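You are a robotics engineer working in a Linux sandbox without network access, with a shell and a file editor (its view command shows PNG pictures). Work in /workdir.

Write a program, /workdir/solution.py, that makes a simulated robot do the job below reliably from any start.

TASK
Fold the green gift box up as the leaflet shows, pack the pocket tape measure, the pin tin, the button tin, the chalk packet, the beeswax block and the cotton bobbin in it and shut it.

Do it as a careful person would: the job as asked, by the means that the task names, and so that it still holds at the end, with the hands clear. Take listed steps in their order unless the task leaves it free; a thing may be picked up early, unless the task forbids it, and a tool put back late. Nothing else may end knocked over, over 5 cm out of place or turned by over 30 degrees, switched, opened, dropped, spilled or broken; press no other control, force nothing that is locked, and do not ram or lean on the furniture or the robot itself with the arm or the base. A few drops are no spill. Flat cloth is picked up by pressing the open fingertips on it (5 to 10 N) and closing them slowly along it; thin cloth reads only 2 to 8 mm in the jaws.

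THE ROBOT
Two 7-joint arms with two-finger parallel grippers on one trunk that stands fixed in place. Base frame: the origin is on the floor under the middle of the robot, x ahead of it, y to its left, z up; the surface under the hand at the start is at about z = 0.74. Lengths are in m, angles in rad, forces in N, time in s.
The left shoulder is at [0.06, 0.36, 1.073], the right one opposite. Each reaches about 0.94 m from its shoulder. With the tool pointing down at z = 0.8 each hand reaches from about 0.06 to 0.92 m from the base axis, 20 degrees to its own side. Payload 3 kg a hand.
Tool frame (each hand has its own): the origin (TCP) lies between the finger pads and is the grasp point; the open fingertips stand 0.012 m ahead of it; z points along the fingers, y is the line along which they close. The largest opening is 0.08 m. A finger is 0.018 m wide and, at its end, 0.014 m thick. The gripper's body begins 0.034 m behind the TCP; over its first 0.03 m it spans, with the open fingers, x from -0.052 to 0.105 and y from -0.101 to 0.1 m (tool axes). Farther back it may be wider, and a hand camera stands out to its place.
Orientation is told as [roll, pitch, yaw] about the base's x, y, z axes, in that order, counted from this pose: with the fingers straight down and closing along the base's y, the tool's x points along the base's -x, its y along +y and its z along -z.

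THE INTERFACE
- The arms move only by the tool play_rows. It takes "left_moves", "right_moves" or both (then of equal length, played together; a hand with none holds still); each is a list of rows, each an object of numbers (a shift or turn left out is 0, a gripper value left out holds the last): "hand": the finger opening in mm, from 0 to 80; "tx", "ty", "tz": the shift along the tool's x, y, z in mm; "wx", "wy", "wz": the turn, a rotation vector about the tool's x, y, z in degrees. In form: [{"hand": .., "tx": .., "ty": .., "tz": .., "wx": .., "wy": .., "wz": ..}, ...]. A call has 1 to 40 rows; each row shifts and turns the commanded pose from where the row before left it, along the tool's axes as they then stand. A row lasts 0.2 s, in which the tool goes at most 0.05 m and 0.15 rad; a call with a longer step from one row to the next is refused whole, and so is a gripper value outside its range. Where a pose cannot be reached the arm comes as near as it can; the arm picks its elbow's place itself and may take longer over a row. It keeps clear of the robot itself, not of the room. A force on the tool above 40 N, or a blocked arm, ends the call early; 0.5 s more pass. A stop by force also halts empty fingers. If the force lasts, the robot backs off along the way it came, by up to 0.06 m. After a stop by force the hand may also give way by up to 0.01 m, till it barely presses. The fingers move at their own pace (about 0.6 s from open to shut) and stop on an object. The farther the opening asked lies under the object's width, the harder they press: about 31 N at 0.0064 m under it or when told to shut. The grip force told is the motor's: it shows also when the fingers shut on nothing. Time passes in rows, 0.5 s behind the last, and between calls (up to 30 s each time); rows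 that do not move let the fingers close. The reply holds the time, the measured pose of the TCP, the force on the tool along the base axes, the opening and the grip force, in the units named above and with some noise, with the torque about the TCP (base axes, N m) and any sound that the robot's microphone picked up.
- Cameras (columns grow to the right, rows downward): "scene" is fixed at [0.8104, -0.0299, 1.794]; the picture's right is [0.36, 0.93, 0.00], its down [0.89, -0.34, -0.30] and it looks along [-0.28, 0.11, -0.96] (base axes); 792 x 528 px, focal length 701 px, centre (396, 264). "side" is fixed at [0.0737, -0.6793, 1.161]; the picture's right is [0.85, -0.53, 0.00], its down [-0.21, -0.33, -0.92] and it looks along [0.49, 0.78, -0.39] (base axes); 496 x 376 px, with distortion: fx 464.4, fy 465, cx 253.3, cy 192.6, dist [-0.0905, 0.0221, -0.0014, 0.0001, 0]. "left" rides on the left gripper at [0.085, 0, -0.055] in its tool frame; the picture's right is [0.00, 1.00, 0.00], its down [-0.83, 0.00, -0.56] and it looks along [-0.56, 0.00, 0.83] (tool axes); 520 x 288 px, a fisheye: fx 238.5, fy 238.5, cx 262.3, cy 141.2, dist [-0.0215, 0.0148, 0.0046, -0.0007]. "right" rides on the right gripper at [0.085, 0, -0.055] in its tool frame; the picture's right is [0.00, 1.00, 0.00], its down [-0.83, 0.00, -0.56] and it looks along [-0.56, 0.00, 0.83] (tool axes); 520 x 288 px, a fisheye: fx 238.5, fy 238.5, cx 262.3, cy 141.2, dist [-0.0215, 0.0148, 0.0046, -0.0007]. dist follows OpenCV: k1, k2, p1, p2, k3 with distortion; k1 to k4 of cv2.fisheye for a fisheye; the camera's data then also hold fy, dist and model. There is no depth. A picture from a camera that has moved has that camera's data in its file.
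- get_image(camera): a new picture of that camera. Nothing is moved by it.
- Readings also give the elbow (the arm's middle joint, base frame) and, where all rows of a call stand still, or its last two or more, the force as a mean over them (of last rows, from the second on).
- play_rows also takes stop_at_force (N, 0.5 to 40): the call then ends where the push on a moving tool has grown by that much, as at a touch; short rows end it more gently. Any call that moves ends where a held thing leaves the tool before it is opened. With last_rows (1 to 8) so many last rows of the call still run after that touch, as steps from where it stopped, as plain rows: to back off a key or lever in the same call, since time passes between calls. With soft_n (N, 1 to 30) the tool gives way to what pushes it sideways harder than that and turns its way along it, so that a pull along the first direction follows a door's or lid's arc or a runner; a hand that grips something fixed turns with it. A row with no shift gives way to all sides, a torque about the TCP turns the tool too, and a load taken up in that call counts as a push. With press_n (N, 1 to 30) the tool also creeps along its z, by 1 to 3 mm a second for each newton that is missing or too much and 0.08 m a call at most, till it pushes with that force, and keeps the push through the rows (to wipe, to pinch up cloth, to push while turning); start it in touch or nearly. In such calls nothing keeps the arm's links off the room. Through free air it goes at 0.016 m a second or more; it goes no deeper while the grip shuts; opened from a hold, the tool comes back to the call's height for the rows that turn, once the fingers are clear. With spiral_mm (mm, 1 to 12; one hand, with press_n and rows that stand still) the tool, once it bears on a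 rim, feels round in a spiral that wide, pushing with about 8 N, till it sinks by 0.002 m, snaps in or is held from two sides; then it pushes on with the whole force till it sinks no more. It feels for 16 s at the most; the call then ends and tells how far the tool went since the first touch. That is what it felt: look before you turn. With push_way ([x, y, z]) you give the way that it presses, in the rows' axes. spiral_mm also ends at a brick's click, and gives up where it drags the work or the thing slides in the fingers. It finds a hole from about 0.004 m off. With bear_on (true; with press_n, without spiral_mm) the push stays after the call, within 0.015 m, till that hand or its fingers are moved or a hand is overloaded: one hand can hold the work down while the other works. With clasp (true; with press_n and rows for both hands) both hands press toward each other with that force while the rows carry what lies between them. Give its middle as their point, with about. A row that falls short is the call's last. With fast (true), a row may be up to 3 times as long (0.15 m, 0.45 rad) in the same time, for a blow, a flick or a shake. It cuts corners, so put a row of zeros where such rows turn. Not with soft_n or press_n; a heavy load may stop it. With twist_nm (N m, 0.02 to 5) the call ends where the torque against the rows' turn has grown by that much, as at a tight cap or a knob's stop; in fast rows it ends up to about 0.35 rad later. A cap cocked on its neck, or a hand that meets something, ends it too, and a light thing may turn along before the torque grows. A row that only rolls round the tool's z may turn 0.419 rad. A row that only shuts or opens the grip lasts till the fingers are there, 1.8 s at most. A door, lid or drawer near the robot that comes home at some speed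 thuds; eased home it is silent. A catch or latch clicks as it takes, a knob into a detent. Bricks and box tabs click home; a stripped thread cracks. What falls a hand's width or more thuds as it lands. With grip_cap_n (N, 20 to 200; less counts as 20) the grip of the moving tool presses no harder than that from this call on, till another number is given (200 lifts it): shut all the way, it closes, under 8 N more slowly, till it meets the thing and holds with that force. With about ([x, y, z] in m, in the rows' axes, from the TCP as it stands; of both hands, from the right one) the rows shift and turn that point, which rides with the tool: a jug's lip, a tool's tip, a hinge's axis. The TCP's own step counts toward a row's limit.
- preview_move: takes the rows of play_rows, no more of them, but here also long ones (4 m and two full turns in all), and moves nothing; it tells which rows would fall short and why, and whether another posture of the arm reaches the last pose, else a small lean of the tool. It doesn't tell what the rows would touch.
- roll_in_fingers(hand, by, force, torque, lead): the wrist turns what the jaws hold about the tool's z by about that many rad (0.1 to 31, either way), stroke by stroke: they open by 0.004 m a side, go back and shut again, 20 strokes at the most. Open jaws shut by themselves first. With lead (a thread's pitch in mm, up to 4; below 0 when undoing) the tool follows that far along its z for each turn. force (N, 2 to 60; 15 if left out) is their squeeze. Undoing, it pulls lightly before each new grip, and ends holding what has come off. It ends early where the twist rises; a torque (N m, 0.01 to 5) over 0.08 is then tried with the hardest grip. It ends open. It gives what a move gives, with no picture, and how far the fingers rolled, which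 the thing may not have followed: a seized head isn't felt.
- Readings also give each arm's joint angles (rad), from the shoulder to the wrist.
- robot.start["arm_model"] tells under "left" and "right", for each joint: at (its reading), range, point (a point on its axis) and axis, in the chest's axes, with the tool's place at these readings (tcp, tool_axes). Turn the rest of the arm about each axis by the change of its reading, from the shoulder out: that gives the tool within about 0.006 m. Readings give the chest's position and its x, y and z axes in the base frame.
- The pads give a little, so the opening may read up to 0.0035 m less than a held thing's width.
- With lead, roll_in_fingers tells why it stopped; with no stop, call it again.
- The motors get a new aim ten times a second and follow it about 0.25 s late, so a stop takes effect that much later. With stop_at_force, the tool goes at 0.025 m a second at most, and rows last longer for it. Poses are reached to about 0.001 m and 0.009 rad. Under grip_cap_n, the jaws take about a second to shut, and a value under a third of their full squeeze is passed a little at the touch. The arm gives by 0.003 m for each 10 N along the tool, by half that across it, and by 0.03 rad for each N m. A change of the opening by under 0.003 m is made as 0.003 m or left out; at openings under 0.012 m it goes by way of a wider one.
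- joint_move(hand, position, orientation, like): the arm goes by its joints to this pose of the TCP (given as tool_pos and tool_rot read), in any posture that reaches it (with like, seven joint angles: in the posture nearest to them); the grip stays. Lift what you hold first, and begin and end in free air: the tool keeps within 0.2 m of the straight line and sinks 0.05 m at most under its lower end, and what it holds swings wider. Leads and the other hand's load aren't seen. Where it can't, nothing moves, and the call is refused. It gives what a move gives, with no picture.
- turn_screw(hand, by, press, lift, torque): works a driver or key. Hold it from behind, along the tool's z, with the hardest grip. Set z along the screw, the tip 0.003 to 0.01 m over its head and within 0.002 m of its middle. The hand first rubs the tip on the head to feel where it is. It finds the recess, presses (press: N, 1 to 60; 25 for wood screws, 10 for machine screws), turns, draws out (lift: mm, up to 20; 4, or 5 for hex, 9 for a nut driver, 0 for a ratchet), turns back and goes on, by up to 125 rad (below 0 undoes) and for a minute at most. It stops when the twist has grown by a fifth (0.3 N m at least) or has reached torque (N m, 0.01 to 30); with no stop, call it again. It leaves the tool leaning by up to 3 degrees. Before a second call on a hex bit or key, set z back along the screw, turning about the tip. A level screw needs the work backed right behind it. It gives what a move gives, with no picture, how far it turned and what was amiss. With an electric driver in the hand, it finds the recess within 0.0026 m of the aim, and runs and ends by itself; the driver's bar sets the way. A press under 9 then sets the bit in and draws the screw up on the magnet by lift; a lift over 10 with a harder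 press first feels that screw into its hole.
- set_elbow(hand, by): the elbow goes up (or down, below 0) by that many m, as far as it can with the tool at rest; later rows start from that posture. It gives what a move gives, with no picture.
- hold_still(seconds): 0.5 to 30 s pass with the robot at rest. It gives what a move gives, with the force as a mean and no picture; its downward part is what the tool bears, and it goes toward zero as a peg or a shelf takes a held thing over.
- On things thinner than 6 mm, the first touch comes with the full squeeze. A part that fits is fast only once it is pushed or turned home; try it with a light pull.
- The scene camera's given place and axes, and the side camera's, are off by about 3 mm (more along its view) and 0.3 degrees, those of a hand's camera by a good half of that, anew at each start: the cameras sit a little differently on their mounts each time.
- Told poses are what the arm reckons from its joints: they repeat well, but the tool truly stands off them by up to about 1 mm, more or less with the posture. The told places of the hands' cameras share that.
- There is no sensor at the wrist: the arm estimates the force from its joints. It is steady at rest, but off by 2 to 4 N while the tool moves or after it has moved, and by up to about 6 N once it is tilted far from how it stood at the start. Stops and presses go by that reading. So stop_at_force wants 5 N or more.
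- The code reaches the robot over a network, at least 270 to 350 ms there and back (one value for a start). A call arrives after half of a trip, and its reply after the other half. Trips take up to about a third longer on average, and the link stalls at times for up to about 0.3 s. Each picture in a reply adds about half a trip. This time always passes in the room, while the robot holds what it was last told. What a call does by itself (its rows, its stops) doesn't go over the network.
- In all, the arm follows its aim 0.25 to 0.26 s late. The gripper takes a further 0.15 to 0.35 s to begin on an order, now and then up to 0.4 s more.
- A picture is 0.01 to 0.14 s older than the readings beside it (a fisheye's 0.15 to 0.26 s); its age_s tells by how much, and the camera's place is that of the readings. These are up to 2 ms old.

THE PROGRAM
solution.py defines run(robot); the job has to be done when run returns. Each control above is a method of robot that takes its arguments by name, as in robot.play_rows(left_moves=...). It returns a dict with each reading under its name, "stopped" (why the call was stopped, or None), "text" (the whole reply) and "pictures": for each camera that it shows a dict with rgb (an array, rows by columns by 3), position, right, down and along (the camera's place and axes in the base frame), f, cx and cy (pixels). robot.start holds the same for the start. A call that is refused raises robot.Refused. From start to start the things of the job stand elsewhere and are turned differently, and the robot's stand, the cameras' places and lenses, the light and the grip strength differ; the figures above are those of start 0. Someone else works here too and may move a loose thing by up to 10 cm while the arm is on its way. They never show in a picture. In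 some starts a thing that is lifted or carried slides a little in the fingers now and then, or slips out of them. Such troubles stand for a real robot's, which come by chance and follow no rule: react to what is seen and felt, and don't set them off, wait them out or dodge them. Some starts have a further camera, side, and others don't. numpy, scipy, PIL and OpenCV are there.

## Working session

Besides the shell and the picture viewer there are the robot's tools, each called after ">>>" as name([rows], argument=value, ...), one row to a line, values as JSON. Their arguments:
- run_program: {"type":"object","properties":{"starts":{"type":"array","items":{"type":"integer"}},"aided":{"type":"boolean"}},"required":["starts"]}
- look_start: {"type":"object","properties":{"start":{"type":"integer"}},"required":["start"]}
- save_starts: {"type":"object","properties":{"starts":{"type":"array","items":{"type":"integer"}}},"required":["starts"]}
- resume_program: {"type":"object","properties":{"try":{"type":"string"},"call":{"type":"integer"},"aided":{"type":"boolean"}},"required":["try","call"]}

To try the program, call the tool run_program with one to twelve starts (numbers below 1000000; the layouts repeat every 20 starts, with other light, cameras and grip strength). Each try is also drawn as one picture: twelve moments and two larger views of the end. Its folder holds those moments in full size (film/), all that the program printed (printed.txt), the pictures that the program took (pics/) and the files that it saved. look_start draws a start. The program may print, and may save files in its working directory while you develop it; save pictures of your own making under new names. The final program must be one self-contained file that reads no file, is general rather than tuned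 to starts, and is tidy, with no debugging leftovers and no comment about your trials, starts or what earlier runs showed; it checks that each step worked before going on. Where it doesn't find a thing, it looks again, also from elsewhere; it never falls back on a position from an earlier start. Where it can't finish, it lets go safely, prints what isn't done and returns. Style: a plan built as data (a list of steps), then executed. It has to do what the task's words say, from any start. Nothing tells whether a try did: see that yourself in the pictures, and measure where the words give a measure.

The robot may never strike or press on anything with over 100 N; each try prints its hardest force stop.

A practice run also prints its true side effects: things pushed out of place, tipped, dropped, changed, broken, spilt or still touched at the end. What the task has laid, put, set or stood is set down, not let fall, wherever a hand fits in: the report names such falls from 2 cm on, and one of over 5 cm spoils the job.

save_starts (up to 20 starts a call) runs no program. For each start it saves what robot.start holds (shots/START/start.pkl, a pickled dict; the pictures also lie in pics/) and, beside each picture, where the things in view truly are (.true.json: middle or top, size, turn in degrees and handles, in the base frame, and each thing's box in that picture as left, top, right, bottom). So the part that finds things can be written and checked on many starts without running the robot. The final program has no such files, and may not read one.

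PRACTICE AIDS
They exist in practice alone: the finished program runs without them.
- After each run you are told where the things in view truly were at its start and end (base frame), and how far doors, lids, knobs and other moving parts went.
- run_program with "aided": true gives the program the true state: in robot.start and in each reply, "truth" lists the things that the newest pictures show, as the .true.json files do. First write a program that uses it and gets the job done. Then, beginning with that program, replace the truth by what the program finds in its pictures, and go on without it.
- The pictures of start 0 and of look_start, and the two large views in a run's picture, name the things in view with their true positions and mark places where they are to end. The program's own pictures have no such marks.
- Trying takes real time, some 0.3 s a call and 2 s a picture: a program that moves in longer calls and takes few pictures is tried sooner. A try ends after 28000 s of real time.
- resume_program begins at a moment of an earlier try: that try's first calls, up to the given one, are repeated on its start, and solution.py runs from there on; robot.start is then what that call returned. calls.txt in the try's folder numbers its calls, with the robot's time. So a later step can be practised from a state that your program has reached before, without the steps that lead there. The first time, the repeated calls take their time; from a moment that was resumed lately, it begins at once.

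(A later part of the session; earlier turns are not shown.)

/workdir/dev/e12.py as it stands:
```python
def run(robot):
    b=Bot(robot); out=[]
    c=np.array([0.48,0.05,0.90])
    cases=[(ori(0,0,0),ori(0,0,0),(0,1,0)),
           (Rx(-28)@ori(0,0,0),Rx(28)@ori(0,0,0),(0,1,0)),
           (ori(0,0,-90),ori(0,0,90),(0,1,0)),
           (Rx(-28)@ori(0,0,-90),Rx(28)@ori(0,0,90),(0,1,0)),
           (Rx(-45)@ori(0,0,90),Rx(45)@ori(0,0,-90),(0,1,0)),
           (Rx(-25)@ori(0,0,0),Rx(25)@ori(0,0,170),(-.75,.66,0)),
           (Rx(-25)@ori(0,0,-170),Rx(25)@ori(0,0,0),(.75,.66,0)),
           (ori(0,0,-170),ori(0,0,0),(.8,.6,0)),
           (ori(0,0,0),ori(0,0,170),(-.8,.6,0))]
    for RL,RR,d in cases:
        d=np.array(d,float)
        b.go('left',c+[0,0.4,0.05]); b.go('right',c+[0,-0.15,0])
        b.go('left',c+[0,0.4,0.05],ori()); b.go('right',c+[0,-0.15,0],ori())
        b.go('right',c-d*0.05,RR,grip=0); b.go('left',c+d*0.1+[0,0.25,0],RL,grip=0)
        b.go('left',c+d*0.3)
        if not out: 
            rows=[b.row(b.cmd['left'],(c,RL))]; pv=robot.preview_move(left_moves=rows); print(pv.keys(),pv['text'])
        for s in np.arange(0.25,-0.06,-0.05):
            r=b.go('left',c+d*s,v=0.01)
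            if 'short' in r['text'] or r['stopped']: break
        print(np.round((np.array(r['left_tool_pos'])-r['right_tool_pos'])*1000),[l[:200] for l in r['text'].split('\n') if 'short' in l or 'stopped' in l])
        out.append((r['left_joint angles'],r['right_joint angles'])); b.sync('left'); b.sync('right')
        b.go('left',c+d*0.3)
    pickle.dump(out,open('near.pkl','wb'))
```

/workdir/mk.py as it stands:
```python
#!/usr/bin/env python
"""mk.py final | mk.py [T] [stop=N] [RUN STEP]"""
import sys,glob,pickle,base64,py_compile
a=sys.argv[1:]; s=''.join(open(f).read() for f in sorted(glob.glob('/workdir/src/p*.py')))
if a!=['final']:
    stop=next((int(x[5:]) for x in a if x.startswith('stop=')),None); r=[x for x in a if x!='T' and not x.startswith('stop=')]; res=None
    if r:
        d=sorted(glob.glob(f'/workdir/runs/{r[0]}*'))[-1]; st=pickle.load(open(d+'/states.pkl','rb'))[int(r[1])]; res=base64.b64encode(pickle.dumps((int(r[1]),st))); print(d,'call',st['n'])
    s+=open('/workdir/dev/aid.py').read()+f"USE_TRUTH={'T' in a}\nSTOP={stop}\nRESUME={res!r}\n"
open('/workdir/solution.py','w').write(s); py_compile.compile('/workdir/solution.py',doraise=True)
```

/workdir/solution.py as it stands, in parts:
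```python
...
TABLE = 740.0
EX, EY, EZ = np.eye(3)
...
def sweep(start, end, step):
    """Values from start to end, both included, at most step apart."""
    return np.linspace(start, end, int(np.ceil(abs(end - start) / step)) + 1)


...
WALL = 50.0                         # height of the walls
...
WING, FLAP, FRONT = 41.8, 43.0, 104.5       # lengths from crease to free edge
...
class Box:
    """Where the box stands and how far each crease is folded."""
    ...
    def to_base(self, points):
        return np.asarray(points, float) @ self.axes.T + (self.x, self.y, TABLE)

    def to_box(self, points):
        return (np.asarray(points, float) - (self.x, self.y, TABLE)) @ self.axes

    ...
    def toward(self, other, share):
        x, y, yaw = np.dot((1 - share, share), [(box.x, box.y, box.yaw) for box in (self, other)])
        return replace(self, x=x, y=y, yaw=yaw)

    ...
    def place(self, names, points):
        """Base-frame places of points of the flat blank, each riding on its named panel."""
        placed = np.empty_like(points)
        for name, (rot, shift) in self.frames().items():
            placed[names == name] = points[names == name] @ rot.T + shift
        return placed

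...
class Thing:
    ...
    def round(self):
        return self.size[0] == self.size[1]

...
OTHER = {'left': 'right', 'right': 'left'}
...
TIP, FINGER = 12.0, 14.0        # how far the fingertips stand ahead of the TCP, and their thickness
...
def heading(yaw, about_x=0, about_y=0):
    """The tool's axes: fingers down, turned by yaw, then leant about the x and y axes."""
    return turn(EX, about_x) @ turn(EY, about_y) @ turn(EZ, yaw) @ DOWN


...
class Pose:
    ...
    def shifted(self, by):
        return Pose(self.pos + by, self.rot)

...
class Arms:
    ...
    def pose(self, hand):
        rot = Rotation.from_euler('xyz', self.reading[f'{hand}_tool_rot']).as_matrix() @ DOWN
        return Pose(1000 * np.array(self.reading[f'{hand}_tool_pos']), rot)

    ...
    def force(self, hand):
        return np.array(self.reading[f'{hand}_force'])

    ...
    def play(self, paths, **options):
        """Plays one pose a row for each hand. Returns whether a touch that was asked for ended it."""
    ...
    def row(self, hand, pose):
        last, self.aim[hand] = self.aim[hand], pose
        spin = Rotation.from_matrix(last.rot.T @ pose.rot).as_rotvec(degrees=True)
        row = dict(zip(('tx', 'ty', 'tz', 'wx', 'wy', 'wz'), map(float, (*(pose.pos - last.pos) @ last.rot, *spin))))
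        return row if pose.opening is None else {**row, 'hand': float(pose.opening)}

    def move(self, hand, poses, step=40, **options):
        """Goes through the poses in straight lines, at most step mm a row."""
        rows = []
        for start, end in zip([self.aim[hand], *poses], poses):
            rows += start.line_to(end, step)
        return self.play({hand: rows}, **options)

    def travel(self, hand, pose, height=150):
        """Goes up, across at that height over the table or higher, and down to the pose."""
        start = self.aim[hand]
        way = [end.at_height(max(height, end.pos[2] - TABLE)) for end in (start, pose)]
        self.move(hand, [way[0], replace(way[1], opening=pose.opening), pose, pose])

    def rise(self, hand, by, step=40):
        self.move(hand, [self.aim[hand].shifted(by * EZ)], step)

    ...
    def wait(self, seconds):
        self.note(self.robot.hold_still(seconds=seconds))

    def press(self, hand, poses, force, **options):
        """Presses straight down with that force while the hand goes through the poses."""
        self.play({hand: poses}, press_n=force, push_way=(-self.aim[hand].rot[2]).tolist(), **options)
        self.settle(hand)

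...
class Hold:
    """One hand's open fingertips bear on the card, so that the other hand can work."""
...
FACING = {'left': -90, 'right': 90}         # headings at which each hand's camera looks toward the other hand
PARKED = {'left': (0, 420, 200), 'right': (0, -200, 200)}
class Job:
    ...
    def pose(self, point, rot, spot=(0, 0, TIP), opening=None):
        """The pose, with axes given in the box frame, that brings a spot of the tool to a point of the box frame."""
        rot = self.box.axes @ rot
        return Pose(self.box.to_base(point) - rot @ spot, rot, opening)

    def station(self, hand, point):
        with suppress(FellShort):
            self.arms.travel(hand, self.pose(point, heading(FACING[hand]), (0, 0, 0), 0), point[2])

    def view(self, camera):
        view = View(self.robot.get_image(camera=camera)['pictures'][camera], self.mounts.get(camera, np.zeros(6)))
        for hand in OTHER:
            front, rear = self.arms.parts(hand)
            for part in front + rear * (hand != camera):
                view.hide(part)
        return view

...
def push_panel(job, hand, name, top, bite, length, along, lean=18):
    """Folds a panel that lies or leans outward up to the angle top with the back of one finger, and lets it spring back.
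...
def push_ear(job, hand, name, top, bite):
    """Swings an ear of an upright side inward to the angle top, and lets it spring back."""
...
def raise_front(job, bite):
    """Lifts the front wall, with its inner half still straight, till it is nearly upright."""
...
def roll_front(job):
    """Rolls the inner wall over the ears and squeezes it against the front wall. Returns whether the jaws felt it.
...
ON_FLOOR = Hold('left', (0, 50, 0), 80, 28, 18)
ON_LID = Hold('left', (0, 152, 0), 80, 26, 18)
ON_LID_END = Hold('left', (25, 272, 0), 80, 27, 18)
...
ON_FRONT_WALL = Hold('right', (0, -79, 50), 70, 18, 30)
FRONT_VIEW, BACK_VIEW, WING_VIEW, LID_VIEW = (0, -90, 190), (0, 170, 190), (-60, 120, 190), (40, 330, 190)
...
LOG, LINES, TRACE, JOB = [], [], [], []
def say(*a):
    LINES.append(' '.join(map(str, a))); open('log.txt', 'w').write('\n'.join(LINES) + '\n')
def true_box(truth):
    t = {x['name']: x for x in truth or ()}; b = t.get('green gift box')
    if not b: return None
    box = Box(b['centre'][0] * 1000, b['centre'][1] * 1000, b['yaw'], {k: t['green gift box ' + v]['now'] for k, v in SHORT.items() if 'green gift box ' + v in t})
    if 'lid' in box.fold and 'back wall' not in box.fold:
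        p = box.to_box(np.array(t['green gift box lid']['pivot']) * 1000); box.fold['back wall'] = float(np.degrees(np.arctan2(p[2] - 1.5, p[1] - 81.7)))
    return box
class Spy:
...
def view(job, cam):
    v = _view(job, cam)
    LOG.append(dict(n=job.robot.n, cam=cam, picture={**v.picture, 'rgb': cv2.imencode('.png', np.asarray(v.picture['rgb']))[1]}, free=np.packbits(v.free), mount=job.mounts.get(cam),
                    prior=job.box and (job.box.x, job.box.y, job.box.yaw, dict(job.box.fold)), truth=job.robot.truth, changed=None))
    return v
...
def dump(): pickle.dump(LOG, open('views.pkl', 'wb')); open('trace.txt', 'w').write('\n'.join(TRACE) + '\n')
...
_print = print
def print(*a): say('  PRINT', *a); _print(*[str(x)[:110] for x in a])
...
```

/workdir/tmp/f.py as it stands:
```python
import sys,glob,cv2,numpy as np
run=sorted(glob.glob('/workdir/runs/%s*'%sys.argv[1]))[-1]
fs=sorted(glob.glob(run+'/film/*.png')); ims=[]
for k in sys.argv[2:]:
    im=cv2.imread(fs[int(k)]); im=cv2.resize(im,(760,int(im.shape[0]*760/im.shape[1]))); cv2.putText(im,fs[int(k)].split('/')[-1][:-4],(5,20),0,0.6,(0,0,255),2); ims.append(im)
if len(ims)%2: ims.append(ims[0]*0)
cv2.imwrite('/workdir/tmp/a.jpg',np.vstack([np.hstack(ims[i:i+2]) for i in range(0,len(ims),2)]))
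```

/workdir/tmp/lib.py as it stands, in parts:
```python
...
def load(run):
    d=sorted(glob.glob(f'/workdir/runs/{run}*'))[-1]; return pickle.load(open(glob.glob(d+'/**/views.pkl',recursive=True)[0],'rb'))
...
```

```bash
cd /workdir; cat dev/x1.py; cat > dev/x2.py <<'E'

def run(robot):
    job = Job(Spy(robot)); JOB.append(job); arms = job.arms
    job.box = box = Box(505, 113, -20)
    t = true_box(robot.start.get('truth'))
    start = arms.aim['left']
    def F(): return arms.force('left').round(0), round(arms.pose('left').pos[2] - TABLE, 1), np.round(arms.reading['left_wrist_torque'], 2)
    try:
        arms.press('left', [start] * 6, 14); _print('pressed', F())
        for k in range(3): arms.wait(0.5); _print('wait', F())
        spot = box.to_box(arms.aim['left'].pos)
        goal = replace(box, x=500, y=120, yaw=0)
        way = [box.toward(goal, share) for share in sweep(0, 1.05, 1 / 14)]
        poses = [Pose(place.to_base(spot), place.axes @ heading(0)) for place in way]
        for k in range(0, len(poses), 5):
            arms.play({'left': poses[k:k + 5]}); _print('plain', F())
        arms.play({'left': poses[::-1]}); _print('plain back', F())
        arms.play({'left': poses + poses[::-1]}); _print('plain there and back', F())
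        for k in range(0, len(poses), 3):
            arms.press('left', poses[k:k + 3], 14); _print('press', F())
        arms.press('left', poses[::-1], 14); _print('press back', F())
    except Trouble as e: _print(e, F())
    dump()
E
./mk.py T; cat dev/x2.py >> solution.py
```

```text
def run(robot):
    import base64
    job = Job(Spy(robot)); JOB.append(job); first, st = pickle.loads(base64.b64decode(RESUME)); job.box = Box(*st['box']); job.box.y+=DY; job.mounts = st['mounts']; arms=job.arms; hand='right'
    job.view('right'); job.view('side')
    try:
        roll_front(job)
        arms.travel(hand, job.pose((0, -77, 60), heading(0), opening=0), 80)
        arms.move(hand, [job.pose((0, -77, 46), heading(0))], 2)
        arms.rise(hand, 30)
    except Trouble as t: _print('stop',t)
    _print('\n'.join(re.sub(r'L\[\S*','',l) for l in TRACE),arms.clicks)
import re
```

>>> resume_program(try="078_start104", call=22, aided=true)

```text
start 104: the program ran to its end; ended at 64 s after 9 calls; force stops 1, the hardest at 40 N; side effects: gift box right dust is still touched; picture: runs/079_start104/film.png
truly, at the start (base frame, m): green gift box middle [0.505, 0.113, 0.741], turned -20.0 degrees; pocket tape measure middle [0.377, -0.201, 0.749], turned -119.0 degrees; green gift box inside top [0.505, 0.114, 0.743], turned -20.0 degrees; pin tin middle [0.681, -0.375, 0.748], turned -20.0 degrees; button tin middle [0.495, -0.259, 0.749], turned -167.0 degrees; chalk packet middle [0.603, -0.255, 0.748], turned -126.0 degrees; beeswax block middle [0.451, -0.399, 0.749], turned 111.0 degrees; cotton bobbin middle [0.535, -0.14, 0.749], turned 131.0 degrees; green gift box left front ear middle [0.359, 0.052, 0.741], turned to -0.0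 degrees (shut 90.0, open 0.0); green gift box front wall middle [0.468, 0.012, 0.741], turned to -0.0 degrees (shut 90.0, open 0.0); green gift box wall top middle [0.459, -0.014, 0.741], turned to -0.0 degrees (shut 90.0, open 0.0); green gift box left side middle [0.395, 0.153, 0.741], turned to 0.0 degrees (shut 90.0, open 0.0); green gift box inner wall middle [0.449, -0.041, 0.741], turned to -0.0 degrees (shut 90.0, open 0.0); green gift box right front ear middle [0.577, -0.028, 0.741], turned to -0.0 degrees (shut 90.0, open 0.0); green gift box left back ear middle [0.432, 0.252, 0.741], turned to 0.0 degrees (shut 90.0, open 0.0); green gift box back wall middle [0.541, 0.213, 0.741], turned to -0.0 degrees (shut 90.0, open 0.0)
truly, at the end (base frame, m): green gift box middle [0.501, 0.115, 0.742], turned -8.0 degrees; pocket tape measure middle [0.377, -0.201, 0.749], turned -119.0 degrees; green gift box inside top [0.501, 0.117, 0.743], turned -8.0 degrees; pin tin middle [0.681, -0.375, 0.748], turned -20.0 degrees; button tin middle [0.495, -0.259, 0.749], turned -167.0 degrees; chalk packet middle [0.603, -0.255, 0.748], turned -126.0 degrees; beeswax block middle [0.451, -0.399, 0.749], turned 111.0 degrees; cotton bobbin middle [0.535, -0.14, 0.749], turned 131.0 degrees; green gift box right lid wing middle [0.636, 0.309, 0.741], turned to 0.0 degrees (shut 90.0, open 0.0); green gift box lid middle [0.53, 0.321, 0.741], turned to 0.0 degrees (shut 90.0, open 0.0); green gift box right back ear middle [0.631, 0.204, 0.742], turned to 0.0 degrees (shut 90.0, open 0.0); green gift box lid flap middle [0.544, 0.417, 0.742], turned to 0.0 degrees (shut 90.0, open 0.0); green gift box back wall middle [0.516, 0.221, 0.742], turned to -0.0 degrees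 (shut 90.0, open 0.0); green gift box left lid wing middle [0.426, 0.339, 0.742], turned to 0.0 degrees (shut 90.0, open 0.0); green gift box inner wall middle [0.478, -0.046, 0.742], turned to -0.0 degrees (shut 90.0, open 0.0); green gift box wall top middle [0.482, -0.019, 0.742], turned to -0.0 degrees (shut 90.0, open 0.0)
truly, parts that move: green gift box left front ear turns from 90 (shut) to 0 (open) degrees: -0 at the start, -0 to -0 on the way, -0 at the end; green gift box front wall turns from 90 (shut) to 0 (open) degrees: -0 at the start, -0 to -0 on the way, -0 at the end; green gift box wall top turns from 90 (shut) to 0 (open) degrees: -0 at the start, -0 to -0 on the way, -0 at the end; green gift box left side turns from 90 (shut) to 0 (open) degrees: 0 at the start, 0 to 0 on the way, 0 at the end; green gift box inner wall turns from 90 (shut) to 0 (open) degrees: -0 at the start, -0 to -0 on the way, -0 at the end; green gift box right front ear turns from 90 (shut) to 0 (open) degrees: -0 at the start, -0 to -0 on the way, -0 at the end; green gift box left back ear turns from 90 (shut) to 0 (open) degrees: 0 at the start, 0 to 0 on the way, 0 at the end; green gift box back wall turns from 90 (shut) to 0 (open) degrees: -0 at the start, -0 to -0 on the way, -0 at the end
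pressed (array([-3.,  2., 15.]), np.float64(15.3), array([0.1 , 0.03, 0.13]))
wait (array([-3.,  2., 14.]), np.float64(15.3), array([0.1 , 0.04, 0.13]))
wait (array([-3.,  2., 15.]), np.float64(15.3), array([0.11, 0.03, 0.12]))
wait (array([-3.,  2., 15.]), np.float64(15.3), array([0.11, 0.03, 0.15]))
plain (array([ 6., -4., 11.]), np.float64(15.6), array([ 0.44,  0.28, -0.18]))
plain (array([ 6., -3., 13.]), np.float64(15.3), array([ 0.3 ,  0.11, -0.1 ]))
plain (array([ 7., -3., 12.]), np.float64(15.5), array([0.17, 0.08, 0.09]))
plain (array([ 7., -3., 12.]), np.float64(15.5), array([ 0.02,  0.14, -0.14]))
stopped in row 7 (left hand): the force on the tool passed its limit at 40 N (the readings are from after the stop); the commanded pose is now the measured one (array([2., 0., 1.]), np.float64(15.5), array([0.15, 0.23, 0.  ]))
```

```bash
cd /workdir; cat runs/079_start104/trace.txt; ls runs | tail -3
```

```text
1 t51 506,113  L[104,214,15]F-3,1,15w76e1 R[-3,-202,201]F-1,-0,1w0e0 J0.47,0.77,-0.34,1.88,0.45,0.56,-0.51/0.07,-0.04,0.59,2.48,0.04,0.68,-0.60
2 t52 506,113  L[104,214,15]F-3,1,14w76e0 R[-3,-202,201]F-1,-0,1w0e0 J0.47,0.77,-0.34,1.88,0.45,0.56,-0.51/0.07,-0.04,0.59,2.48,0.04,0.68,-0.60
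3 t54 506,113  L[104,214,15]F-3,1,15w76e0 R[-3,-202,201]F-2,-0,1w0e0 J0.47,0.77,-0.34,1.88,0.45,0.56,-0.51/0.07,-0.04,0.59,2.48,0.04,0.68,-0.60
4 t55 506,113  L[104,214,15]F-3,1,15w76e0 R[-3,-202,201]F-1,-0,1w0e0 J0.47,0.77,-0.34,1.88,0.45,0.56,-0.51/0.07,-0.04,0.59,2.48,0.04,0.68,-0.60
5 t57 505,112  L[83,223,16]F7,-1,11w76e3 R[-2,-202,200]F-1,-1,1w0e0 J0.48,0.73,-0.35,1.96,0.48,0.53,-0.46/0.07,-0.04,0.59,2.48,0.04,0.68,-0.60
6 t59 502,113  L[54,234,15]F7,-0,13w76e3 R[-2,-202,201]F-2,-1,1w0e0 J0.48,0.69,-0.37,2.05,0.52,0.48,-0.40/0.07,-0.04,0.59,2.48,0.04,0.68,-0.60
7 t61 499,113  L[23,240,15]F8,-0,12w76e4 R[-2,-202,201]F-2,-1,1w0e0 J0.49,0.64,-0.38,2.15,0.56,0.44,-0.34/0.07,-0.04,0.59,2.48,0.04,0.68,-0.60
8 t62 499,113  L[16,242,15]F8,-0,12w76e4 R[-2,-202,201]F-2,-1,1w0e0 J0.49,0.64,-0.39,2.17,0.56,0.43,-0.33/0.07,-0.04,0.59,2.48,0.04,0.68,-0.60
9 t64 501,115  L[40,237,15]F2,1,1w76e67 R[-2,-202,200]F-2,0,1w0e0 J0.48,0.67,-0.37,2.09,0.52,0.47,-0.37/0.07,-0.04,0.59,2.48,0.04,0.68,-0.60
078_start117
078_start119
079_start104
```

View /workdir/runs/079_start104/film.png

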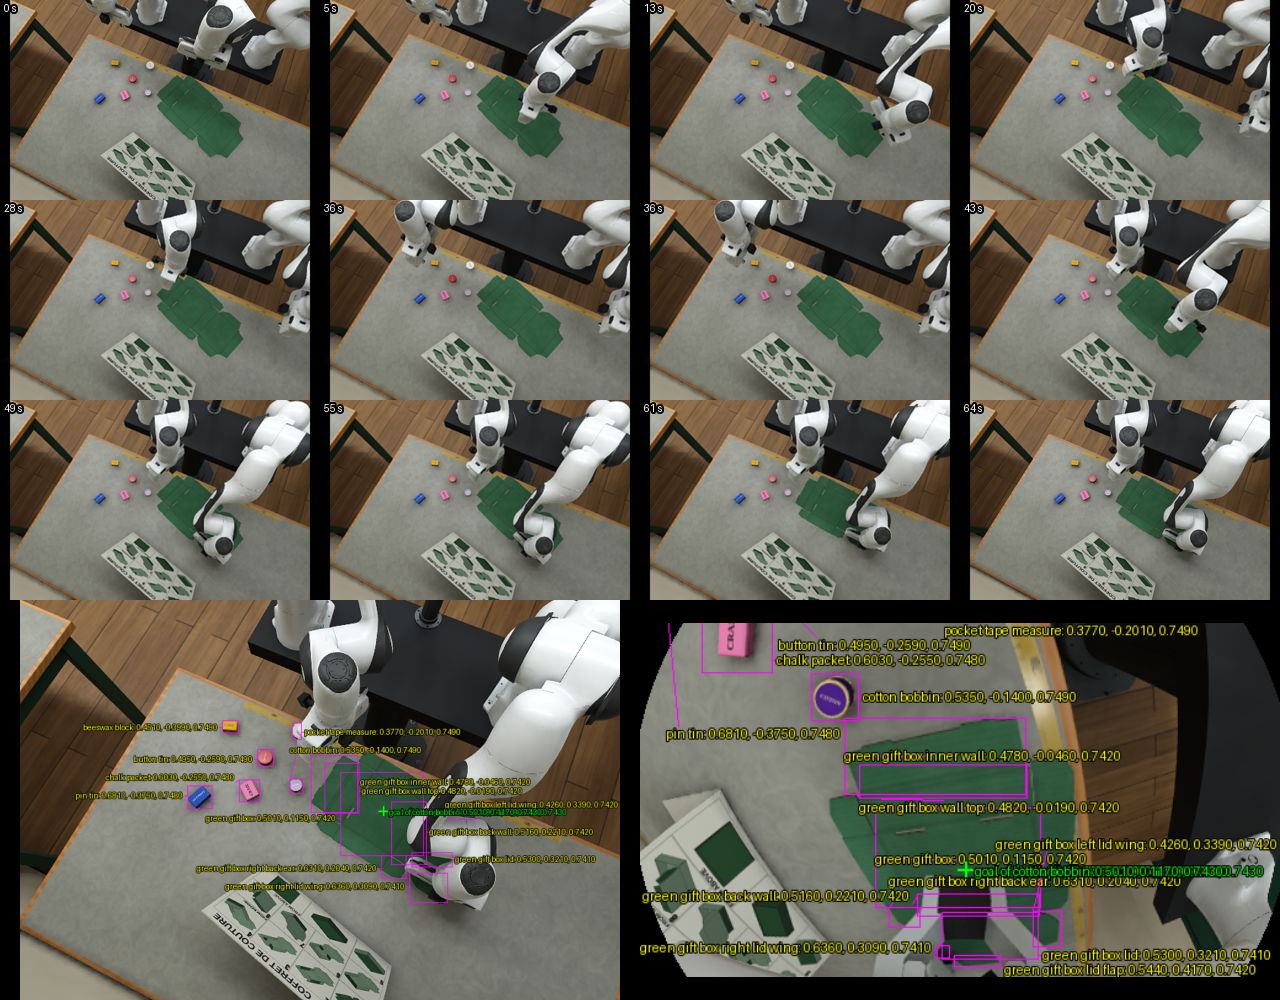

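```bash
cd /workdir; cat > dev/x2.py <<'E'

def run(robot):
    job = Job(Spy(robot)); JOB.append(job); arms = job.arms
    job.box = box = Box(505, 113, -20)
    start = arms.aim['left']
    def F(): return ' '.join(map(str,(arms.force('left').round(0), round(arms.pose('left').pos[2] - TABLE, 1))))
    spot = box.to_box(start.pos); spot[2] = 15.3
    goal = replace(box, x=500, y=120, yaw=0)
    def poses(depth, n): return [Pose(p.to_base(spot - depth * EZ), p.axes @ heading(0)) for p in [box.toward(goal, s) for s in sweep(0, 1, 1 / n)]]
    for depth in (1, 2, 3, 4, 6, 8):
        arms.move('left', [poses(depth, 4)[0]]); _print('depth', depth, F())
    arms.rise('right', 30); _print('R moved', F())
    arms.rise('right', -30); _print('R moved', F())
    job.view('right'); arms.wait(2); _print('wait', F())
    for depth, n in ((2, 14), (2, 7), (3, 14), (3, 28), (4.5, 7)):
        P = poses(depth, n); out = []
        for k in range(4):
            Q = P if k % 2 == 0 else P[::-1]
            try: arms.play({'left': Q}); out.append(F())
            except Trouble as e:
                out.append(str(e)[:18]); i = np.argmin([np.linalg.norm(q.pos - arms.aim['left'].pos) for q in Q])
                with suppress(Trouble): arms.play({'left': Q[i:]})
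        t = true_box(job.robot.truth)
        _print(depth, n, out, t and (round(t.x), round(t.y), t.yaw))
    dump()
E
./mk.py T; cat dev/x2.py >> solution.py
```

```text
(no output)
```

>>> resume_program(try="078_start104", call=22, aided=true)

```text
start 104: the program ran to its end; ended at 139 s after 31 calls; force stops 1, the hardest at 40 N; side effects: gift box lid is still touched; picture: runs/080_start104/film.png
truly, at the start (base frame, m): green gift box middle [0.505, 0.113, 0.741], turned -20.0 degrees; pocket tape measure middle [0.377, -0.201, 0.749], turned -119.0 degrees; green gift box inside top [0.505, 0.114, 0.743], turned -20.0 degrees; pin tin middle [0.681, -0.375, 0.748], turned -20.0 degrees; button tin middle [0.495, -0.259, 0.749], turned -167.0 degrees; chalk packet middle [0.603, -0.255, 0.748], turned -126.0 degrees; beeswax block middle [0.451, -0.399, 0.749], turned 111.0 degrees; cotton bobbin middle [0.535, -0.14, 0.749], turned 131.0 degrees; green gift box left front ear middle [0.359, 0.052, 0.741], turned to -0.0 degrees (shut 90.0, open 0.0); green gift box front wall middle [0.468, 0.012, 0.741], turned to -0.0 degrees (shut 90.0, open 0.0); green gift box wall top middle [0.459, -0.014, 0.741], turned to -0.0 degrees (shut 90.0, open 0.0); green gift box left side middle [0.395, 0.153, 0.741], turned to 0.0 degrees (shut 90.0, open 0.0); green gift box inner wall middle [0.449, -0.041, 0.741], turned to -0.0 degrees (shut 90.0, open 0.0); green gift box right front ear middle [0.577, -0.028, 0.741], turned to -0.0 degrees (shut 90.0, open 0.0); green gift box left back ear middle [0.432, 0.252, 0.741], turned to 0.0 degrees (shut 90.0, open 0.0); green gift box back wall middle [0.541, 0.213, 0.741], turned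 to -0.0 degrees (shut 90.0, open 0.0)
truly, at the end (base frame, m): green gift box middle [0.544, 0.115, 0.742], turned -25.0 degrees; pocket tape measure middle [0.377, -0.201, 0.749], turned -119.0 degrees; green gift box inside top [0.544, 0.117, 0.743], turned -25.0 degrees; pin tin middle [0.681, -0.375, 0.748], turned -20.0 degrees; button tin middle [0.495, -0.259, 0.749], turned -167.0 degrees; chalk packet middle [0.603, -0.255, 0.748], turned -126.0 degrees; beeswax block middle [0.451, -0.399, 0.749], turned 111.0 degrees; cotton bobbin middle [0.535, -0.14, 0.749], turned 131.0 degrees; green gift box lid middle [0.631, 0.305, 0.741], turned to 0.0 degrees (shut 90.0, open 0.0); green gift box right lid wing middle [0.729, 0.263, 0.742], turned to 0.1 degrees (shut 90.0, open 0.0); green gift box back wall middle [0.588, 0.212, 0.741], turned to -0.0 degrees (shut 90.0, open 0.0); green gift box lid flap middle [0.672, 0.393, 0.742], turned to 0.1 degrees (shut 90.0, open 0.0); green gift box right back ear middle [0.694, 0.163, 0.742], turned to 0.0 degrees (shut 90.0, open 0.0); green gift box left lid wing middle [0.536, 0.352, 0.742], turned to 0.1 degrees (shut 90.0, open 0.0); green gift box left back ear middle [0.482, 0.261, 0.742], turned to 0.1 degrees (shut 90.0, open 0.0); green gift box inner wall middle [0.476, -0.033, 0.742], turned to 0.0 degrees (shut 90.0, open 0.0)
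truly, parts that move: green gift box left front ear turns from 90 (shut) to 0 (open) degrees: -0 at the start, -0 to -0 on the way, -0 at the end; green gift box front wall turns from 90 (shut) to 0 (open) degrees: -0 at the start, -0 to -0 on the way, -0 at the end; green gift box wall top turns from 90 (shut) to 0 (open) degrees: -0 at the start, -0 to -0 on the way, 0 at the end; green gift box left side turns from 90 (shut) to 0 (open) degrees: 0 at the start, 0 to 0 on the way, 0 at the end; green gift box inner wall turns from 90 (shut) to 0 (open) degrees: -0 at the start, -0 to -0 on the way, 0 at the end; green gift box right front ear turns from 90 (shut) to 0 (open) degrees: -0 at the start, -0 to -0 on the way, -0 at the end; green gift box left back ear turns from 90 (shut) to 0 (open) degrees: 0 at the start, 0 to 0.1 on the way, 0.1 at the end; green gift box back wall turns from 90 (shut) to 0 (open) degrees: -0 at the start, -0 to -0 on the way, -0 at the end
depth 1 [1. 1. 2.] 15.5
depth 2 [2. 1. 3.] 15.4
depth 3 [0. 1. 5.] 15.3
depth 4 [-1.  1.  7.] 15.3
depth 6 [-2.  1. 11.] 15.3
depth 8 [-4.  1. 16.] 15.4
R moved [-4.  1. 15.] 15.4
R moved [-4.  1. 16.] 15.4
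wait [-3.  1. 15.] 15.4
2 14 ['[ 4. -1.  8.] 15.4', '[1. 2. 8.] 15.5', '[ 6. -2.  6.] 15.5', '[-0.  0.  6.] 15.2'] (514, 111, -23.0)
2 7 ['[ 3. -1.  7.] 15.4', '[-2.  1.  8.] 15.3', '[ 5. -1.  5.] 15.4', '[-0.  1.  8.] 15.6'] (520, 107, -24.0)
3 14 ['[ 6. -2.  7.] 15.3', '[-0.  3.  8.] 15.4', '[ 7. -2.  7.] 15.4', '[1. 2. 9.] 15.4'] (524, 111, -25.0)
3 28 ['[ 6. -3.  9.] 15.3', '[-1.  2. 10.] 15.4', '[ 5. -1.  8.] 15.5', '[-1.  2. 10.] 15.3'] (538, 112, -23.0)
4.5 7 ['stopped in row 8 (', '[-2.  2. 13.] 15.5', '[ 7. -2. 10.] 15.7', '[-0.  4. 12.] 15.3'] (544, 115, -25.0)
```

```bash
cd /workdir; grep -l preview dev/*.py | head; grep -h -i "preview\|fall short\|falls short" runs/*/printed.txt | sort | uniq -c | sort -rn | head -12 | cut -c1-400; for f in e27 e28 e29 e30; do echo "## $f"; tail -25 dev/$f.py | cut -c1-220; done; cat dev/geo.py | head -40
```

```text
dev/e12.py
     12 crease the near wing: the right hand falls short of its pose
      5 fold the front wall over the ears: the left hand falls short of its pose
      3 start the far side: the right hand falls short of its pose
      1 dict_keys(['stopped', 'text', 'left hand would fall short', 'truth', 'pictures']) left hand would fall short: row 1 (row 1: the arm would meet the other arm; short by 0.05 m and 0.0 rad; no clear posture reaches the last pose from here; it does with the tool turned by [-0.524, 0.0, 0.0] rad about the base axes)
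## e27
def run(robot):
    b=Bot(robot); see(b,'right'); B=box(b)
    front(b,box(b))
    see(b,'right'); show(b,B,'end')
## e28
def run(robot):
    b=Bot(robot); see(b,'right'); B=box(b); h='right'
    def pose(y,z,w): return (*B.tip(0,y,z,O(0),(0,14+w/2,12)),w)
    def log(t):
        f=B.R.T@b.last[h+'_force']; print(t,A3(b),f"F{f[1]:.0f},{f[2]:.0f} w{b.last[h+'_grip_width']*1000:.1f} g{b.last[h+'_grasp_force']:.0f}",np.round(B.inv(T(b.last,'')['centre'])).tolist(),*snd(b))
    for y,z,w in ((-47,22,27),(-46,14,28),(-48,12,26),(-52,13,21),(-56,14,16),(-60,15,8),(-64,15,0),(-64,18,0),(-64,21,0),(-64,24,0)):
        path(b,h,[pose(y,z,w)],v=0.002); log((y,z,w))
        if (y,z)==(-64,15): b.pic('left'); b.pic('right')
        if b.last['stopped']: return
    b.last=b.r.hold_still(seconds=3); log('hold')
    jaws(b,h,40); log('open'); up(b,h,0.1); log('up')
## e29
def run(robot):
    b=Bot(robot); see(b,'right'); B=box(b); h='right'
    def pose(z): return (*B.tip(0,-77,z,O(0)),0)
    def log(t):
        f=B.R.T@b.last[h+'_force']; print(t,A3(b),f"F{f[1]:.0f},{f[2]:.0f}",np.round(B.inv(T(b.last,'')['centre'])).tolist(),*snd(b))
    path(b,h,[pose(65)])
    for z in (55,53,51,49,47,45):
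        path(b,h,[pose(z)],v=0.002); log(z)
    print(b.last['text'][-400:],[k for k in b.last if 'left' not in k and 'right' not in k])
    b.last=b.r.hold_still(seconds=4); log('hold')
    up(b,h,0.06); log('up'); b.pic('right'); b.pic('side')
    b.last=b.r.hold_still(seconds=10); log('hold')
## e30
def run(robot):
    b=Bot(robot); see(b,'right'); B=box(b)
    hold(b,B,'right',0,-79,70,N=18,lean=22,z0=50)
    unclamp(b,'left'); path(b,'left',[(B.P(0,200,150),O(0))])
    ear(b,'left',-1,1,top=140,s=89,logs=(90,)); ear(b,'left',1,1,top=140,s=89,logs=(90,))
    path(b,'left',[(B.P(25,220,150),O(-90))])
    hold(b,box(b),'left',25,272,80,N=27); unclamp(b,'right')
    path(b,'right',[(B.P(-140,60,150),O(90))])
    flap(b,'right','left lid wing',(-87.2,198),(-1,0),41.8,0,135,lean=12,hold=5,detour=0)
    path(b,'right',[(B.P(-60,100,150),O(90))]); unclamp(b,'left'); away(b,'left',B)
    hold(b,box(b),'right',-20,162,70,N=28,lean=0)
    path(b,'left',[(B.P(140,330,130),O(-90))])
    flap(b,'left','right lid wing',(87.2,250),(1,0),41.8,0,135,hold=5,detour=0)
    path(b,'left',[(B.P(40,350,130),O(-90)),(B.P(40,360,130),O(0))])
    flap(b,'left','lid flap',(35,284.5),(0,1),41.5,0,55,hold=3,detour=0,cam=(-1,0),ldir=(1,0))
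    unclamp(b,'right'); hold(b,box(b),'right',0,-79,70,N=18,lean=22,z0=50)
    flap(b,'left','lid flap',(0,284.5),(0,1),41.5,25,140,hold=5,detour=0,cam=(-1,0),ldir=(1,0),lean=0)
    b.pic('side')
"""offline geometry: panels of the blank, sample points of the hand (mm)"""
import numpy as np
from scipy.spatial.transform import Rotation as Rot
def mirror(P): return [(-x,y) for x,y in P]
SIDE=[(91.5,-78.4),(141.5,-78.4),(141.5,78.4),(91.5,78.4)]
FE=[(94.5,-78.4),(94.5,-138),(130,-138),(140,-120),(140,-78.4)]
BE=[(94.5,78.4),(94.5,135),(130,135),(140,117),(140,78.4)]
WING=[(87.2,137),(110,146),(124,165),(129,187),(129,262),(113,278),(87.2,278)]
PAN={ # name: parent, hinge point, axis, outline
 'floor':(None,(0,0),(1,0),[(-91.5,-81.6),(91.5,-81.6),(91.5,81.6),(-91.5,81.6)]),
 'RS':('floor',(91.5,0),(0,-1),SIDE),'LS':('floor',(-91.5,0),(0,1),mirror(SIDE)),
 'RFE':('RS',(0,-78.4),(-1,0),FE),'LFE':('LS',(0,-78.4),(-1,0),mirror(FE)),
 'RBE':('RS',(0,78.4),(1,0),BE),'LBE':('LS',(0,78.4),(1,0),mirror(BE)),
 'FW':('floor',(0,-81.6),(-1,0),[(-92,-81.6),(92,-81.6),(92,-131.5),(-92,-131.5)]),
 'WT':('FW',(0,-131.5),(-1,0),[(-88,-131.5),(88,-131.5),(88,-138.2),(-88,-138.2)]),
 'IW':('WT',(0,-138.2),(-1,0),[(-88,-138.2),(88,-138.2),(86,-187),(-86,-187)]),
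 'BW':('floor',(0,81.7),(1,0),[(-92,81.7),(92,81.7),(92,131.7),(-92,131.7)]),
 'LID':('BW',(0,131.7),(1,0),[(-87.2,131.7),(87.2,131.7),(87.2,284.5),(-87.2,284.5)]),
 'RW':('LID',(87.2,0),(0,-1),WING),'LW':('LID',(-87.2,0),(0,1),mirror(WING)),
 'FL':('LID',(0,284.5),(1,0),[(-81,284.5),(81,284.5),(81,308),(71,326),(-71,326),(-81,308)])}
def frames(A):
    F={}
    for n,(par,p,ax,_) in PAN.items():
        R=Rot.from_rotvec(np.radians(A.get(n,0))*np.array([*ax,0.])).as_matrix(); p=np.array([*p,1.5]); t=p-R@p
        F[n]=(R,t) if par is None else (F[par][0]@R,F[par][0]@t+F[par][1])
    return F
def polydist(P,X):
    P=np.array(P,float); Q=np.roll(P,-1,0); V=Q-P; D=X[:,None]-P
    u=np.clip((D*V).sum(-1)/(V*V).sum(-1),0,1); d=np.linalg.norm(D-u[...,None]*V,axis=-1).min(1)
    cr=V[:,0]*D[...,1]-V[:,1]*D[...,0]; ins=(cr>=0).all(1)|(cr<=0).all(1)
    return np.where(ins,0,d)
def frus(z0,z1,a,b,step=5):
    o=[]
    for t in np.linspace(0,1,int(abs(z1-z0)/step)+2):
        x0,x1,y0,y1=np.array(a)*(1-t)+np.array(b)*t
        xs=np.linspace(x0,x1,int(abs(x1-x0)/step)+2); ys=np.linspace(y0,y1,int(abs(y1-y0)/step)+2)
        X,Y=np.meshgrid(xs,ys); m=np.ones(X.shape,bool)
        if 0<t<1: m[1:-1,1:-1]=False
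        o.append(np.c_[X[m],Y[m],np.full(m.sum(),z0+(z1-z0)*t)])
    return np.vstack(o)
```

```bash
cd /workdir; cat > dev/x3.py <<'E'

class Rec(Arms):
    def __init__(s, a): s.aim = dict(a.aim); s.reading = a.reading; s.got = []
    def play(s, paths, **o):
        for h, P in paths.items(): s.got += P; s.aim[h] = P[-1]
    def wait(s, seconds): pass
def rows_of(start, poses):
    r = Rec.__new__(Rec); r.aim = {'h': start}; return [r.row('h', p) for p in poses]
def run(robot):
    global TABLE
    job = Job(Spy(robot)); JOB.append(job); arms = job.arms
    arms.rise('left', 200); TABLE = 765.0
    job.box = Box(464, 166, 8)
    def hold(h):
        x, y, z = h.spot
        job.station(OTHER[h.hand], PARKED[OTHER[h.hand]]); job.station(h.hand, (x, y, 200))
        rot = heading(FACING[h.hand], h.lean * np.sign(FACING[h.hand]))
        arms.move(h.hand, [job.pose((x, y, z + 3), rot, (9 if h.lean else 0, 0, TIP), h.opening)])
    def probe(hand, pose, show=False):
        way = job.box.axes @ EY * np.sign(FACING[hand])
        o = robot.preview_move(**{hand + '_moves': rows_of(arms.aim[hand], [pose.shifted(-110 * way), pose, pose.shifted(20 * way), pose.shifted(40 * way), pose.shifted(60 * way)])})
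        return o['text']
    hold(ON_FLOOR); job.station('right', (0, -170, 180))
    for x in (150, -150):
        for z in (10, 60, 100, 140, 180):
            _print(x, z, probe('right', job.pose((x, -55, z), heading(90, 18), opening=0))[:330])
    _print(arms.reading['left_joint angles'], arms.reading['left_elbow'], arms.reading['right_joint angles'], arms.reading['right_elbow'])
    dump()
E
./mk.py T; cat dev/x3.py >> solution.py
```

```text
(no output)
```

>>> resume_program(try="078_start104", call=22)

```text
start 104: the program ran to its end; ended at 63 s after 15 calls; force stops 0; side effects: none; picture: runs/081_start104/film.png
truly, at the start (base frame, m): green gift box middle [0.505, 0.113, 0.741], turned -20.0 degrees; pocket tape measure middle [0.377, -0.201, 0.749], turned -119.0 degrees; green gift box inside top [0.505, 0.114, 0.743], turned -20.0 degrees; pin tin middle [0.681, -0.375, 0.748], turned -20.0 degrees; button tin middle [0.495, -0.259, 0.749], turned -167.0 degrees; chalk packet middle [0.603, -0.255, 0.748], turned -126.0 degrees; beeswax block middle [0.451, -0.399, 0.749], turned 111.0 degrees; cotton bobbin middle [0.535, -0.14, 0.749], turned 131.0 degrees; green gift box left front ear middle [0.359, 0.052, 0.741], turned to -0.0 degrees (shut 90.0, open 0.0); green gift box front wall middle [0.468, 0.012, 0.741], turned to -0.0 degrees (shut 90.0, open 0.0); green gift box wall top middle [0.459, -0.014, 0.741], turned to -0.0 degrees (shut 90.0, open 0.0); green gift box left side middle [0.395, 0.153, 0.741], turned to 0.0 degrees (shut 90.0, open 0.0); green gift box inner wall middle [0.449, -0.041, 0.741], turned to -0.0 degrees (shut 90.0, open 0.0); green gift box right front ear middle [0.577, -0.028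, 0.741], turned to -0.0 degrees (shut 90.0, open 0.0); green gift box left back ear middle [0.432, 0.252, 0.741], turned to 0.0 degrees (shut 90.0, open 0.0); green gift box back wall middle [0.541, 0.213, 0.741], turned to -0.0 degrees (shut 90.0, open 0.0)
truly, at the end (base frame, m): green gift box middle [0.505, 0.113, 0.742], turned -20.0 degrees; pocket tape measure middle [0.377, -0.201, 0.749], turned -119.0 degrees; green gift box inside top [0.506, 0.114, 0.743], turned -20.0 degrees; pin tin middle [0.681, -0.375, 0.748], turned -20.0 degrees; button tin middle [0.495, -0.259, 0.749], turned -167.0 degrees; chalk packet middle [0.603, -0.255, 0.748], turned -126.0 degrees; beeswax block middle [0.451, -0.399, 0.749], turned 111.0 degrees; cotton bobbin middle [0.535, -0.14, 0.749], turned 131.0 degrees; green gift box left back ear middle [0.432, 0.252, 0.742], turned to 0.0 degrees (shut 90.0, open 0.0); green gift box left side middle [0.395, 0.153, 0.742], turned to 0.0 degrees (shut 90.0, open 0.0); green gift box back wall middle [0.542, 0.213, 0.742], turned to 0.0 degrees (shut 90.0, open 0.0); green gift box left lid wing middle [0.478, 0.348, 0.742], turned to 0.0 degrees (shut 90.0, open 0.0); green gift box lid middle [0.576, 0.308, 0.742], turned to -0.0 degrees (shut 90.0, open 0.0); green gift box left front ear middle [0.359, 0.052, 0.742], turned to 0.0 degrees (shut 90.0, open 0.0); green gift box right back ear middle [0.651, 0.173, 0.742], turned to 0.0 degrees (shut 90.0, open 0.0); green gift box front wall middle [0.468, 0.012, 0.742], turned to 0.0 degrees (shut 90.0, open 0.0)
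truly, parts that move: green gift box left front ear turns from 90 (shut) to 0 (open) degrees: -0 at the start, -0 to -0 on the way, 0 at the end; green gift box front wall turns from 90 (shut) to 0 (open) degrees: -0 at the start, -0 to -0 on the way, 0 at the end; green gift box wall top turns from 90 (shut) to 0 (open) degrees: -0 at the start, -0 to -0 on the way, -0 at the end; green gift box left side turns from 90 (shut) to 0 (open) degrees: 0 at the start, 0 to 0 on the way, 0 at the end; green gift box inner wall turns from 90 (shut) to 0 (open) degrees: -0 at the start, -0 to -0 on the way, -0 at the end; green gift box right front ear turns from 90 (shut) to 0 (open) degrees: -0 at the start, -0 to -0 on the way, 0 at the end; green gift box left back ear turns from 90 (shut) to 0 (open) degrees: 0 at the start, 0 to 0 on the way, 0 at the end; green gift box back wall turns from 90 (shut) to 0 (open) degrees: -0 at the start, -0 to -0 on the way, 0 at the end
150 10 every row is in reach
150 60 right hand would fall short: row 5 (row 5: the arm would meet the other arm; short by 0.009 m and 0.0 rad; no clear posture reaches the last pose from here; it does with the tool turned by [0.262, 0.035, 0.0] rad about the base axes)
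150 100 every row is in reach
150 140 every row is in reach
150 180 every row is in reach
-150 10 every row is in reach
-150 60 every row is in reach
-150 100 right hand would fall short: row 5 (row 5: the arm would meet the other arm; short by 0.021 m and 0.0 rad; no clear posture reaches the last pose from here; it does with the tool turned by [0.035, -0.244, -0.087] rad about the base axes)
-150 140 right hand would fall short: row 4, 5 (row 4: the arm would meet the other arm; short by 0.016 m and 0.0 rad; no clear posture reaches the last pose from here; it does with the tool turned by [0.07, -0.489, -0.157] rad about the base axes)
-150 180 right hand would fall short: row 3, 4, 5 (row 3: the arm would meet the other arm; short by 0.01 m and 0.0 rad; no clear posture reaches the last pose from here; it does with the tool turned by [0.07, -0.489, -0.157] rad about the base axes)
[0.62, 0.34, -0.185, 2.543, 1.353, 0.325, -2.286] [0.217, 0.267, 1.3442] [0.131, 0.234, 0.578, 2.162, -0.183, 0.798, -0.883] [0.1929, -0.2969, 1.3641]
```

```bash
cd /workdir; python - <<'E'
import pickle
P=[(420,70,0),(430,280,-6),(464,166,8),(500,100,0),(520,230,-10),(570,100,0)]
S=[0,1,2,3,4,5]
print({round(pickle.load(open(f'shots/{s}/start.pkl','rb'))['left_tool_pos'][1],3):p for s,p in zip(S,P)})
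E
cat > dev/x3.py <<'E'

class Rec(Arms):
    def __init__(s, a): s.aim = dict(a.aim); s.reading = a.reading; s.got = []; s.clicks = 0
    def play(s, paths, **o):
        for h, P in paths.items(): s.got += P; s.aim[h] = P[-1]
    def wait(s, seconds): pass
    def opening(s, h): return 8
def rows_of(start, poses):
    r = Rec.__new__(Rec); r.aim = {'h': start}; return [r.row('h', p) for p in poses]
def thin(P, n=38):
    P = list(P)
    def key(p): return np.r_[p.pos, p.pos - 200 * p.rot[:, 2], p.pos + 100 * p.rot[:, 0]]
    while len(P) > n:
        K = np.array([key(p) for p in P]); a, b, c = K[:-2], K[1:-1], K[2:]
        u = np.clip(((b - a) * (c - a)).sum(1) / (((c - a) ** 2).sum(1) + 1e-9), 0, 1)[:, None]
        i = 1 + np.argmin(np.linalg.norm(a + u * (c - a) - b, axis=1) + 0.02 * np.linalg.norm(c - a, axis=1)); q = P.pop(i)
        if q.opening is not None and P[i].opening is None: P[i] = replace(P[i], opening=q.opening)
    return P
def probe_run(robot, tests):
    global TABLE
    job = Job(Spy(robot)); JOB.append(job); arms = job.arms
    TABLE = 765.0; y0 = robot.start['left_tool_pos'][1]
    job.box = Box(*PLACES[min(PLACES, key=lambda k: abs(k - y0))]); say(job.box.x, job.box.y, job.box.yaw)
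    arms.travel('left', Pose(np.array([450., 450, 1000]), heading(-90))); job.station('right', PARKED['right'])
    for h, station, jobs in tests:
        x, y, z = h.spot; hand = OTHER[h.hand]
        try:
            arms.rise(h.hand, 0.1); job.station(hand, PARKED[hand]); job.station(h.hand, (x, y, 200))
            rot = heading(FACING[h.hand], h.lean * np.sign(FACING[h.hand]))
            arms.move(h.hand, [job.pose((x, y, z), rot, (9 if h.lean else 0, 0, TIP), h.opening)])
            job.station(hand, station)
        except Trouble as t: say('TROUBLE', t); continue
        for what, folds, act in jobs:
            job.box = replace(job.box, fold=folds); job.arms = rec = Rec(arms); act(job); job.station(hand, station); job.arms = arms
            P = thin(rec.got); out = 'ok30'
            for m in (0, 10, 20, 30):
                def toward(p): d = arms.aim[h.hand].pos - p.pos; d[2] = 0; return replace(p.shifted(m * d / np.linalg.norm(d)), opening=p.opening)
                t = robot.preview_move(**{hand + '_moves': rows_of(arms.aim[hand], [toward(p) for p in P])})['text']
                f = re.search(r'short: row ([\d, ]+) \(row \d+: ([^;]*); short by ([\d.]+)', t)
                if f:
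                    ks = [int(k) for k in f[1].split(',')]; p = P[ks[0] - 1]
                    out = f"fails at {m}: {len(ks)} rows, first {job.box.to_box(p.pos).round().tolist()} lean {np.degrees(np.arccos(min(1,-p.rot[2,2]))):.0f} {f[2].replace('the arm would meet the other arm','MEET')[:30]} {f[3]}"; break
            say(what, out)
    dump()
PLACES = {}
E
python - <<'E' >> /workdir/dev/x3.py
import pickle
P=[(420,70,0),(430,280,-6),(464,166,8),(500,100,0),(520,230,-10),(570,100,0)]
print('PLACES =',{round(pickle.load(open(f'/workdir/shots/{s}/start.pkl','rb'))['left_tool_pos'][1],4):p for s,p in zip(range(6),P)})
E
cat > dev/x4.py <<'E'
def run(robot):
    PP = lambda hand, name, top, **k: lambda job: push_panel(job, hand, name, top, 6.5, **k)
    PE = lambda hand, name: lambda job: push_ear(job, hand, name, 140, 6.5)
    up = {'near side': 82, 'far side': 82}
    probe_run(robot, [
        (ON_FLOOR, (0, -170, 180), [(f'start {s}', {}, PP('right', s + ' side', 62, length=WALL, along=-55)) for s in ('far', 'near')]),
        (ON_LID, FRONT_VIEW, [(f'stand {s}', {s + ' side': 28}, PP('right', s + ' side', 147, length=WALL, along=0)) for s in ('far', 'near')]
            + [(f'ear {s}', up, PE('right', s + ' front ear')) for s in ('far', 'near')] + [('front', up, lambda job: (raise_front(job, 4.5), roll_front(job)))]),
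        (ON_FRONT_WALL, BACK_VIEW, [(f'back ear {s}', up, PE('left', s + ' back ear')) for s in ('far', 'near')]),
        (Hold('right', (-20, 162, 0), 70, 28, 0), LID_VIEW, [('far wing', {}, PP('left', 'far wing', 161, length=WING, along=250)), ('flap', {}, PP('left', 'flap', 55, length=FLAP, along=35)),
            ('near wing by L', {}, PP('left', 'near wing', 161, length=WING, along=250))]),
        (Hold('right', (20, 162, 0), 70, 28, 0), LID_VIEW, [('near wing by L, hold +20', {}, PP('left', 'near wing', 161, length=WING, along=250))]),
        (Hold('right', (0, 150, 0), 80, 28, 18), LID_VIEW, [(f'{s} wing, hold 0,150,18', {}, PP('left', s + ' wing', 161, length=WING, along=250)) for s in ('far', 'near')] + [('flap', {}, PP('left', 'flap', 55, length=FLAP, along=0))]),
        (ON_LID_END, (-140, 60, 150), [('near wing by R', {}, PP('right', 'near wing', 161, length=WING, along=198, lean=12))]),
    ])
E
./mk.py T; cat dev/x3.py dev/x4.py >> solution.py; tail -3 dev/x3.py
```

```text
{0.154: (420, 70, 0), 0.182: (430, 280, -6), 0.152: (464, 166, 8), 0.179: (500, 100, 0), 0.044: (520, 230, -10), 0.164: (570, 100, 0)}
    dump()
PLACES = {}
PLACES = {0.1541: (420, 70, 0), 0.1825: (430, 280, -6), 0.1523: (464, 166, 8), 0.1786: (500, 100, 0), 0.044: (520, 230, -10), 0.1644: (570, 100, 0)}
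```

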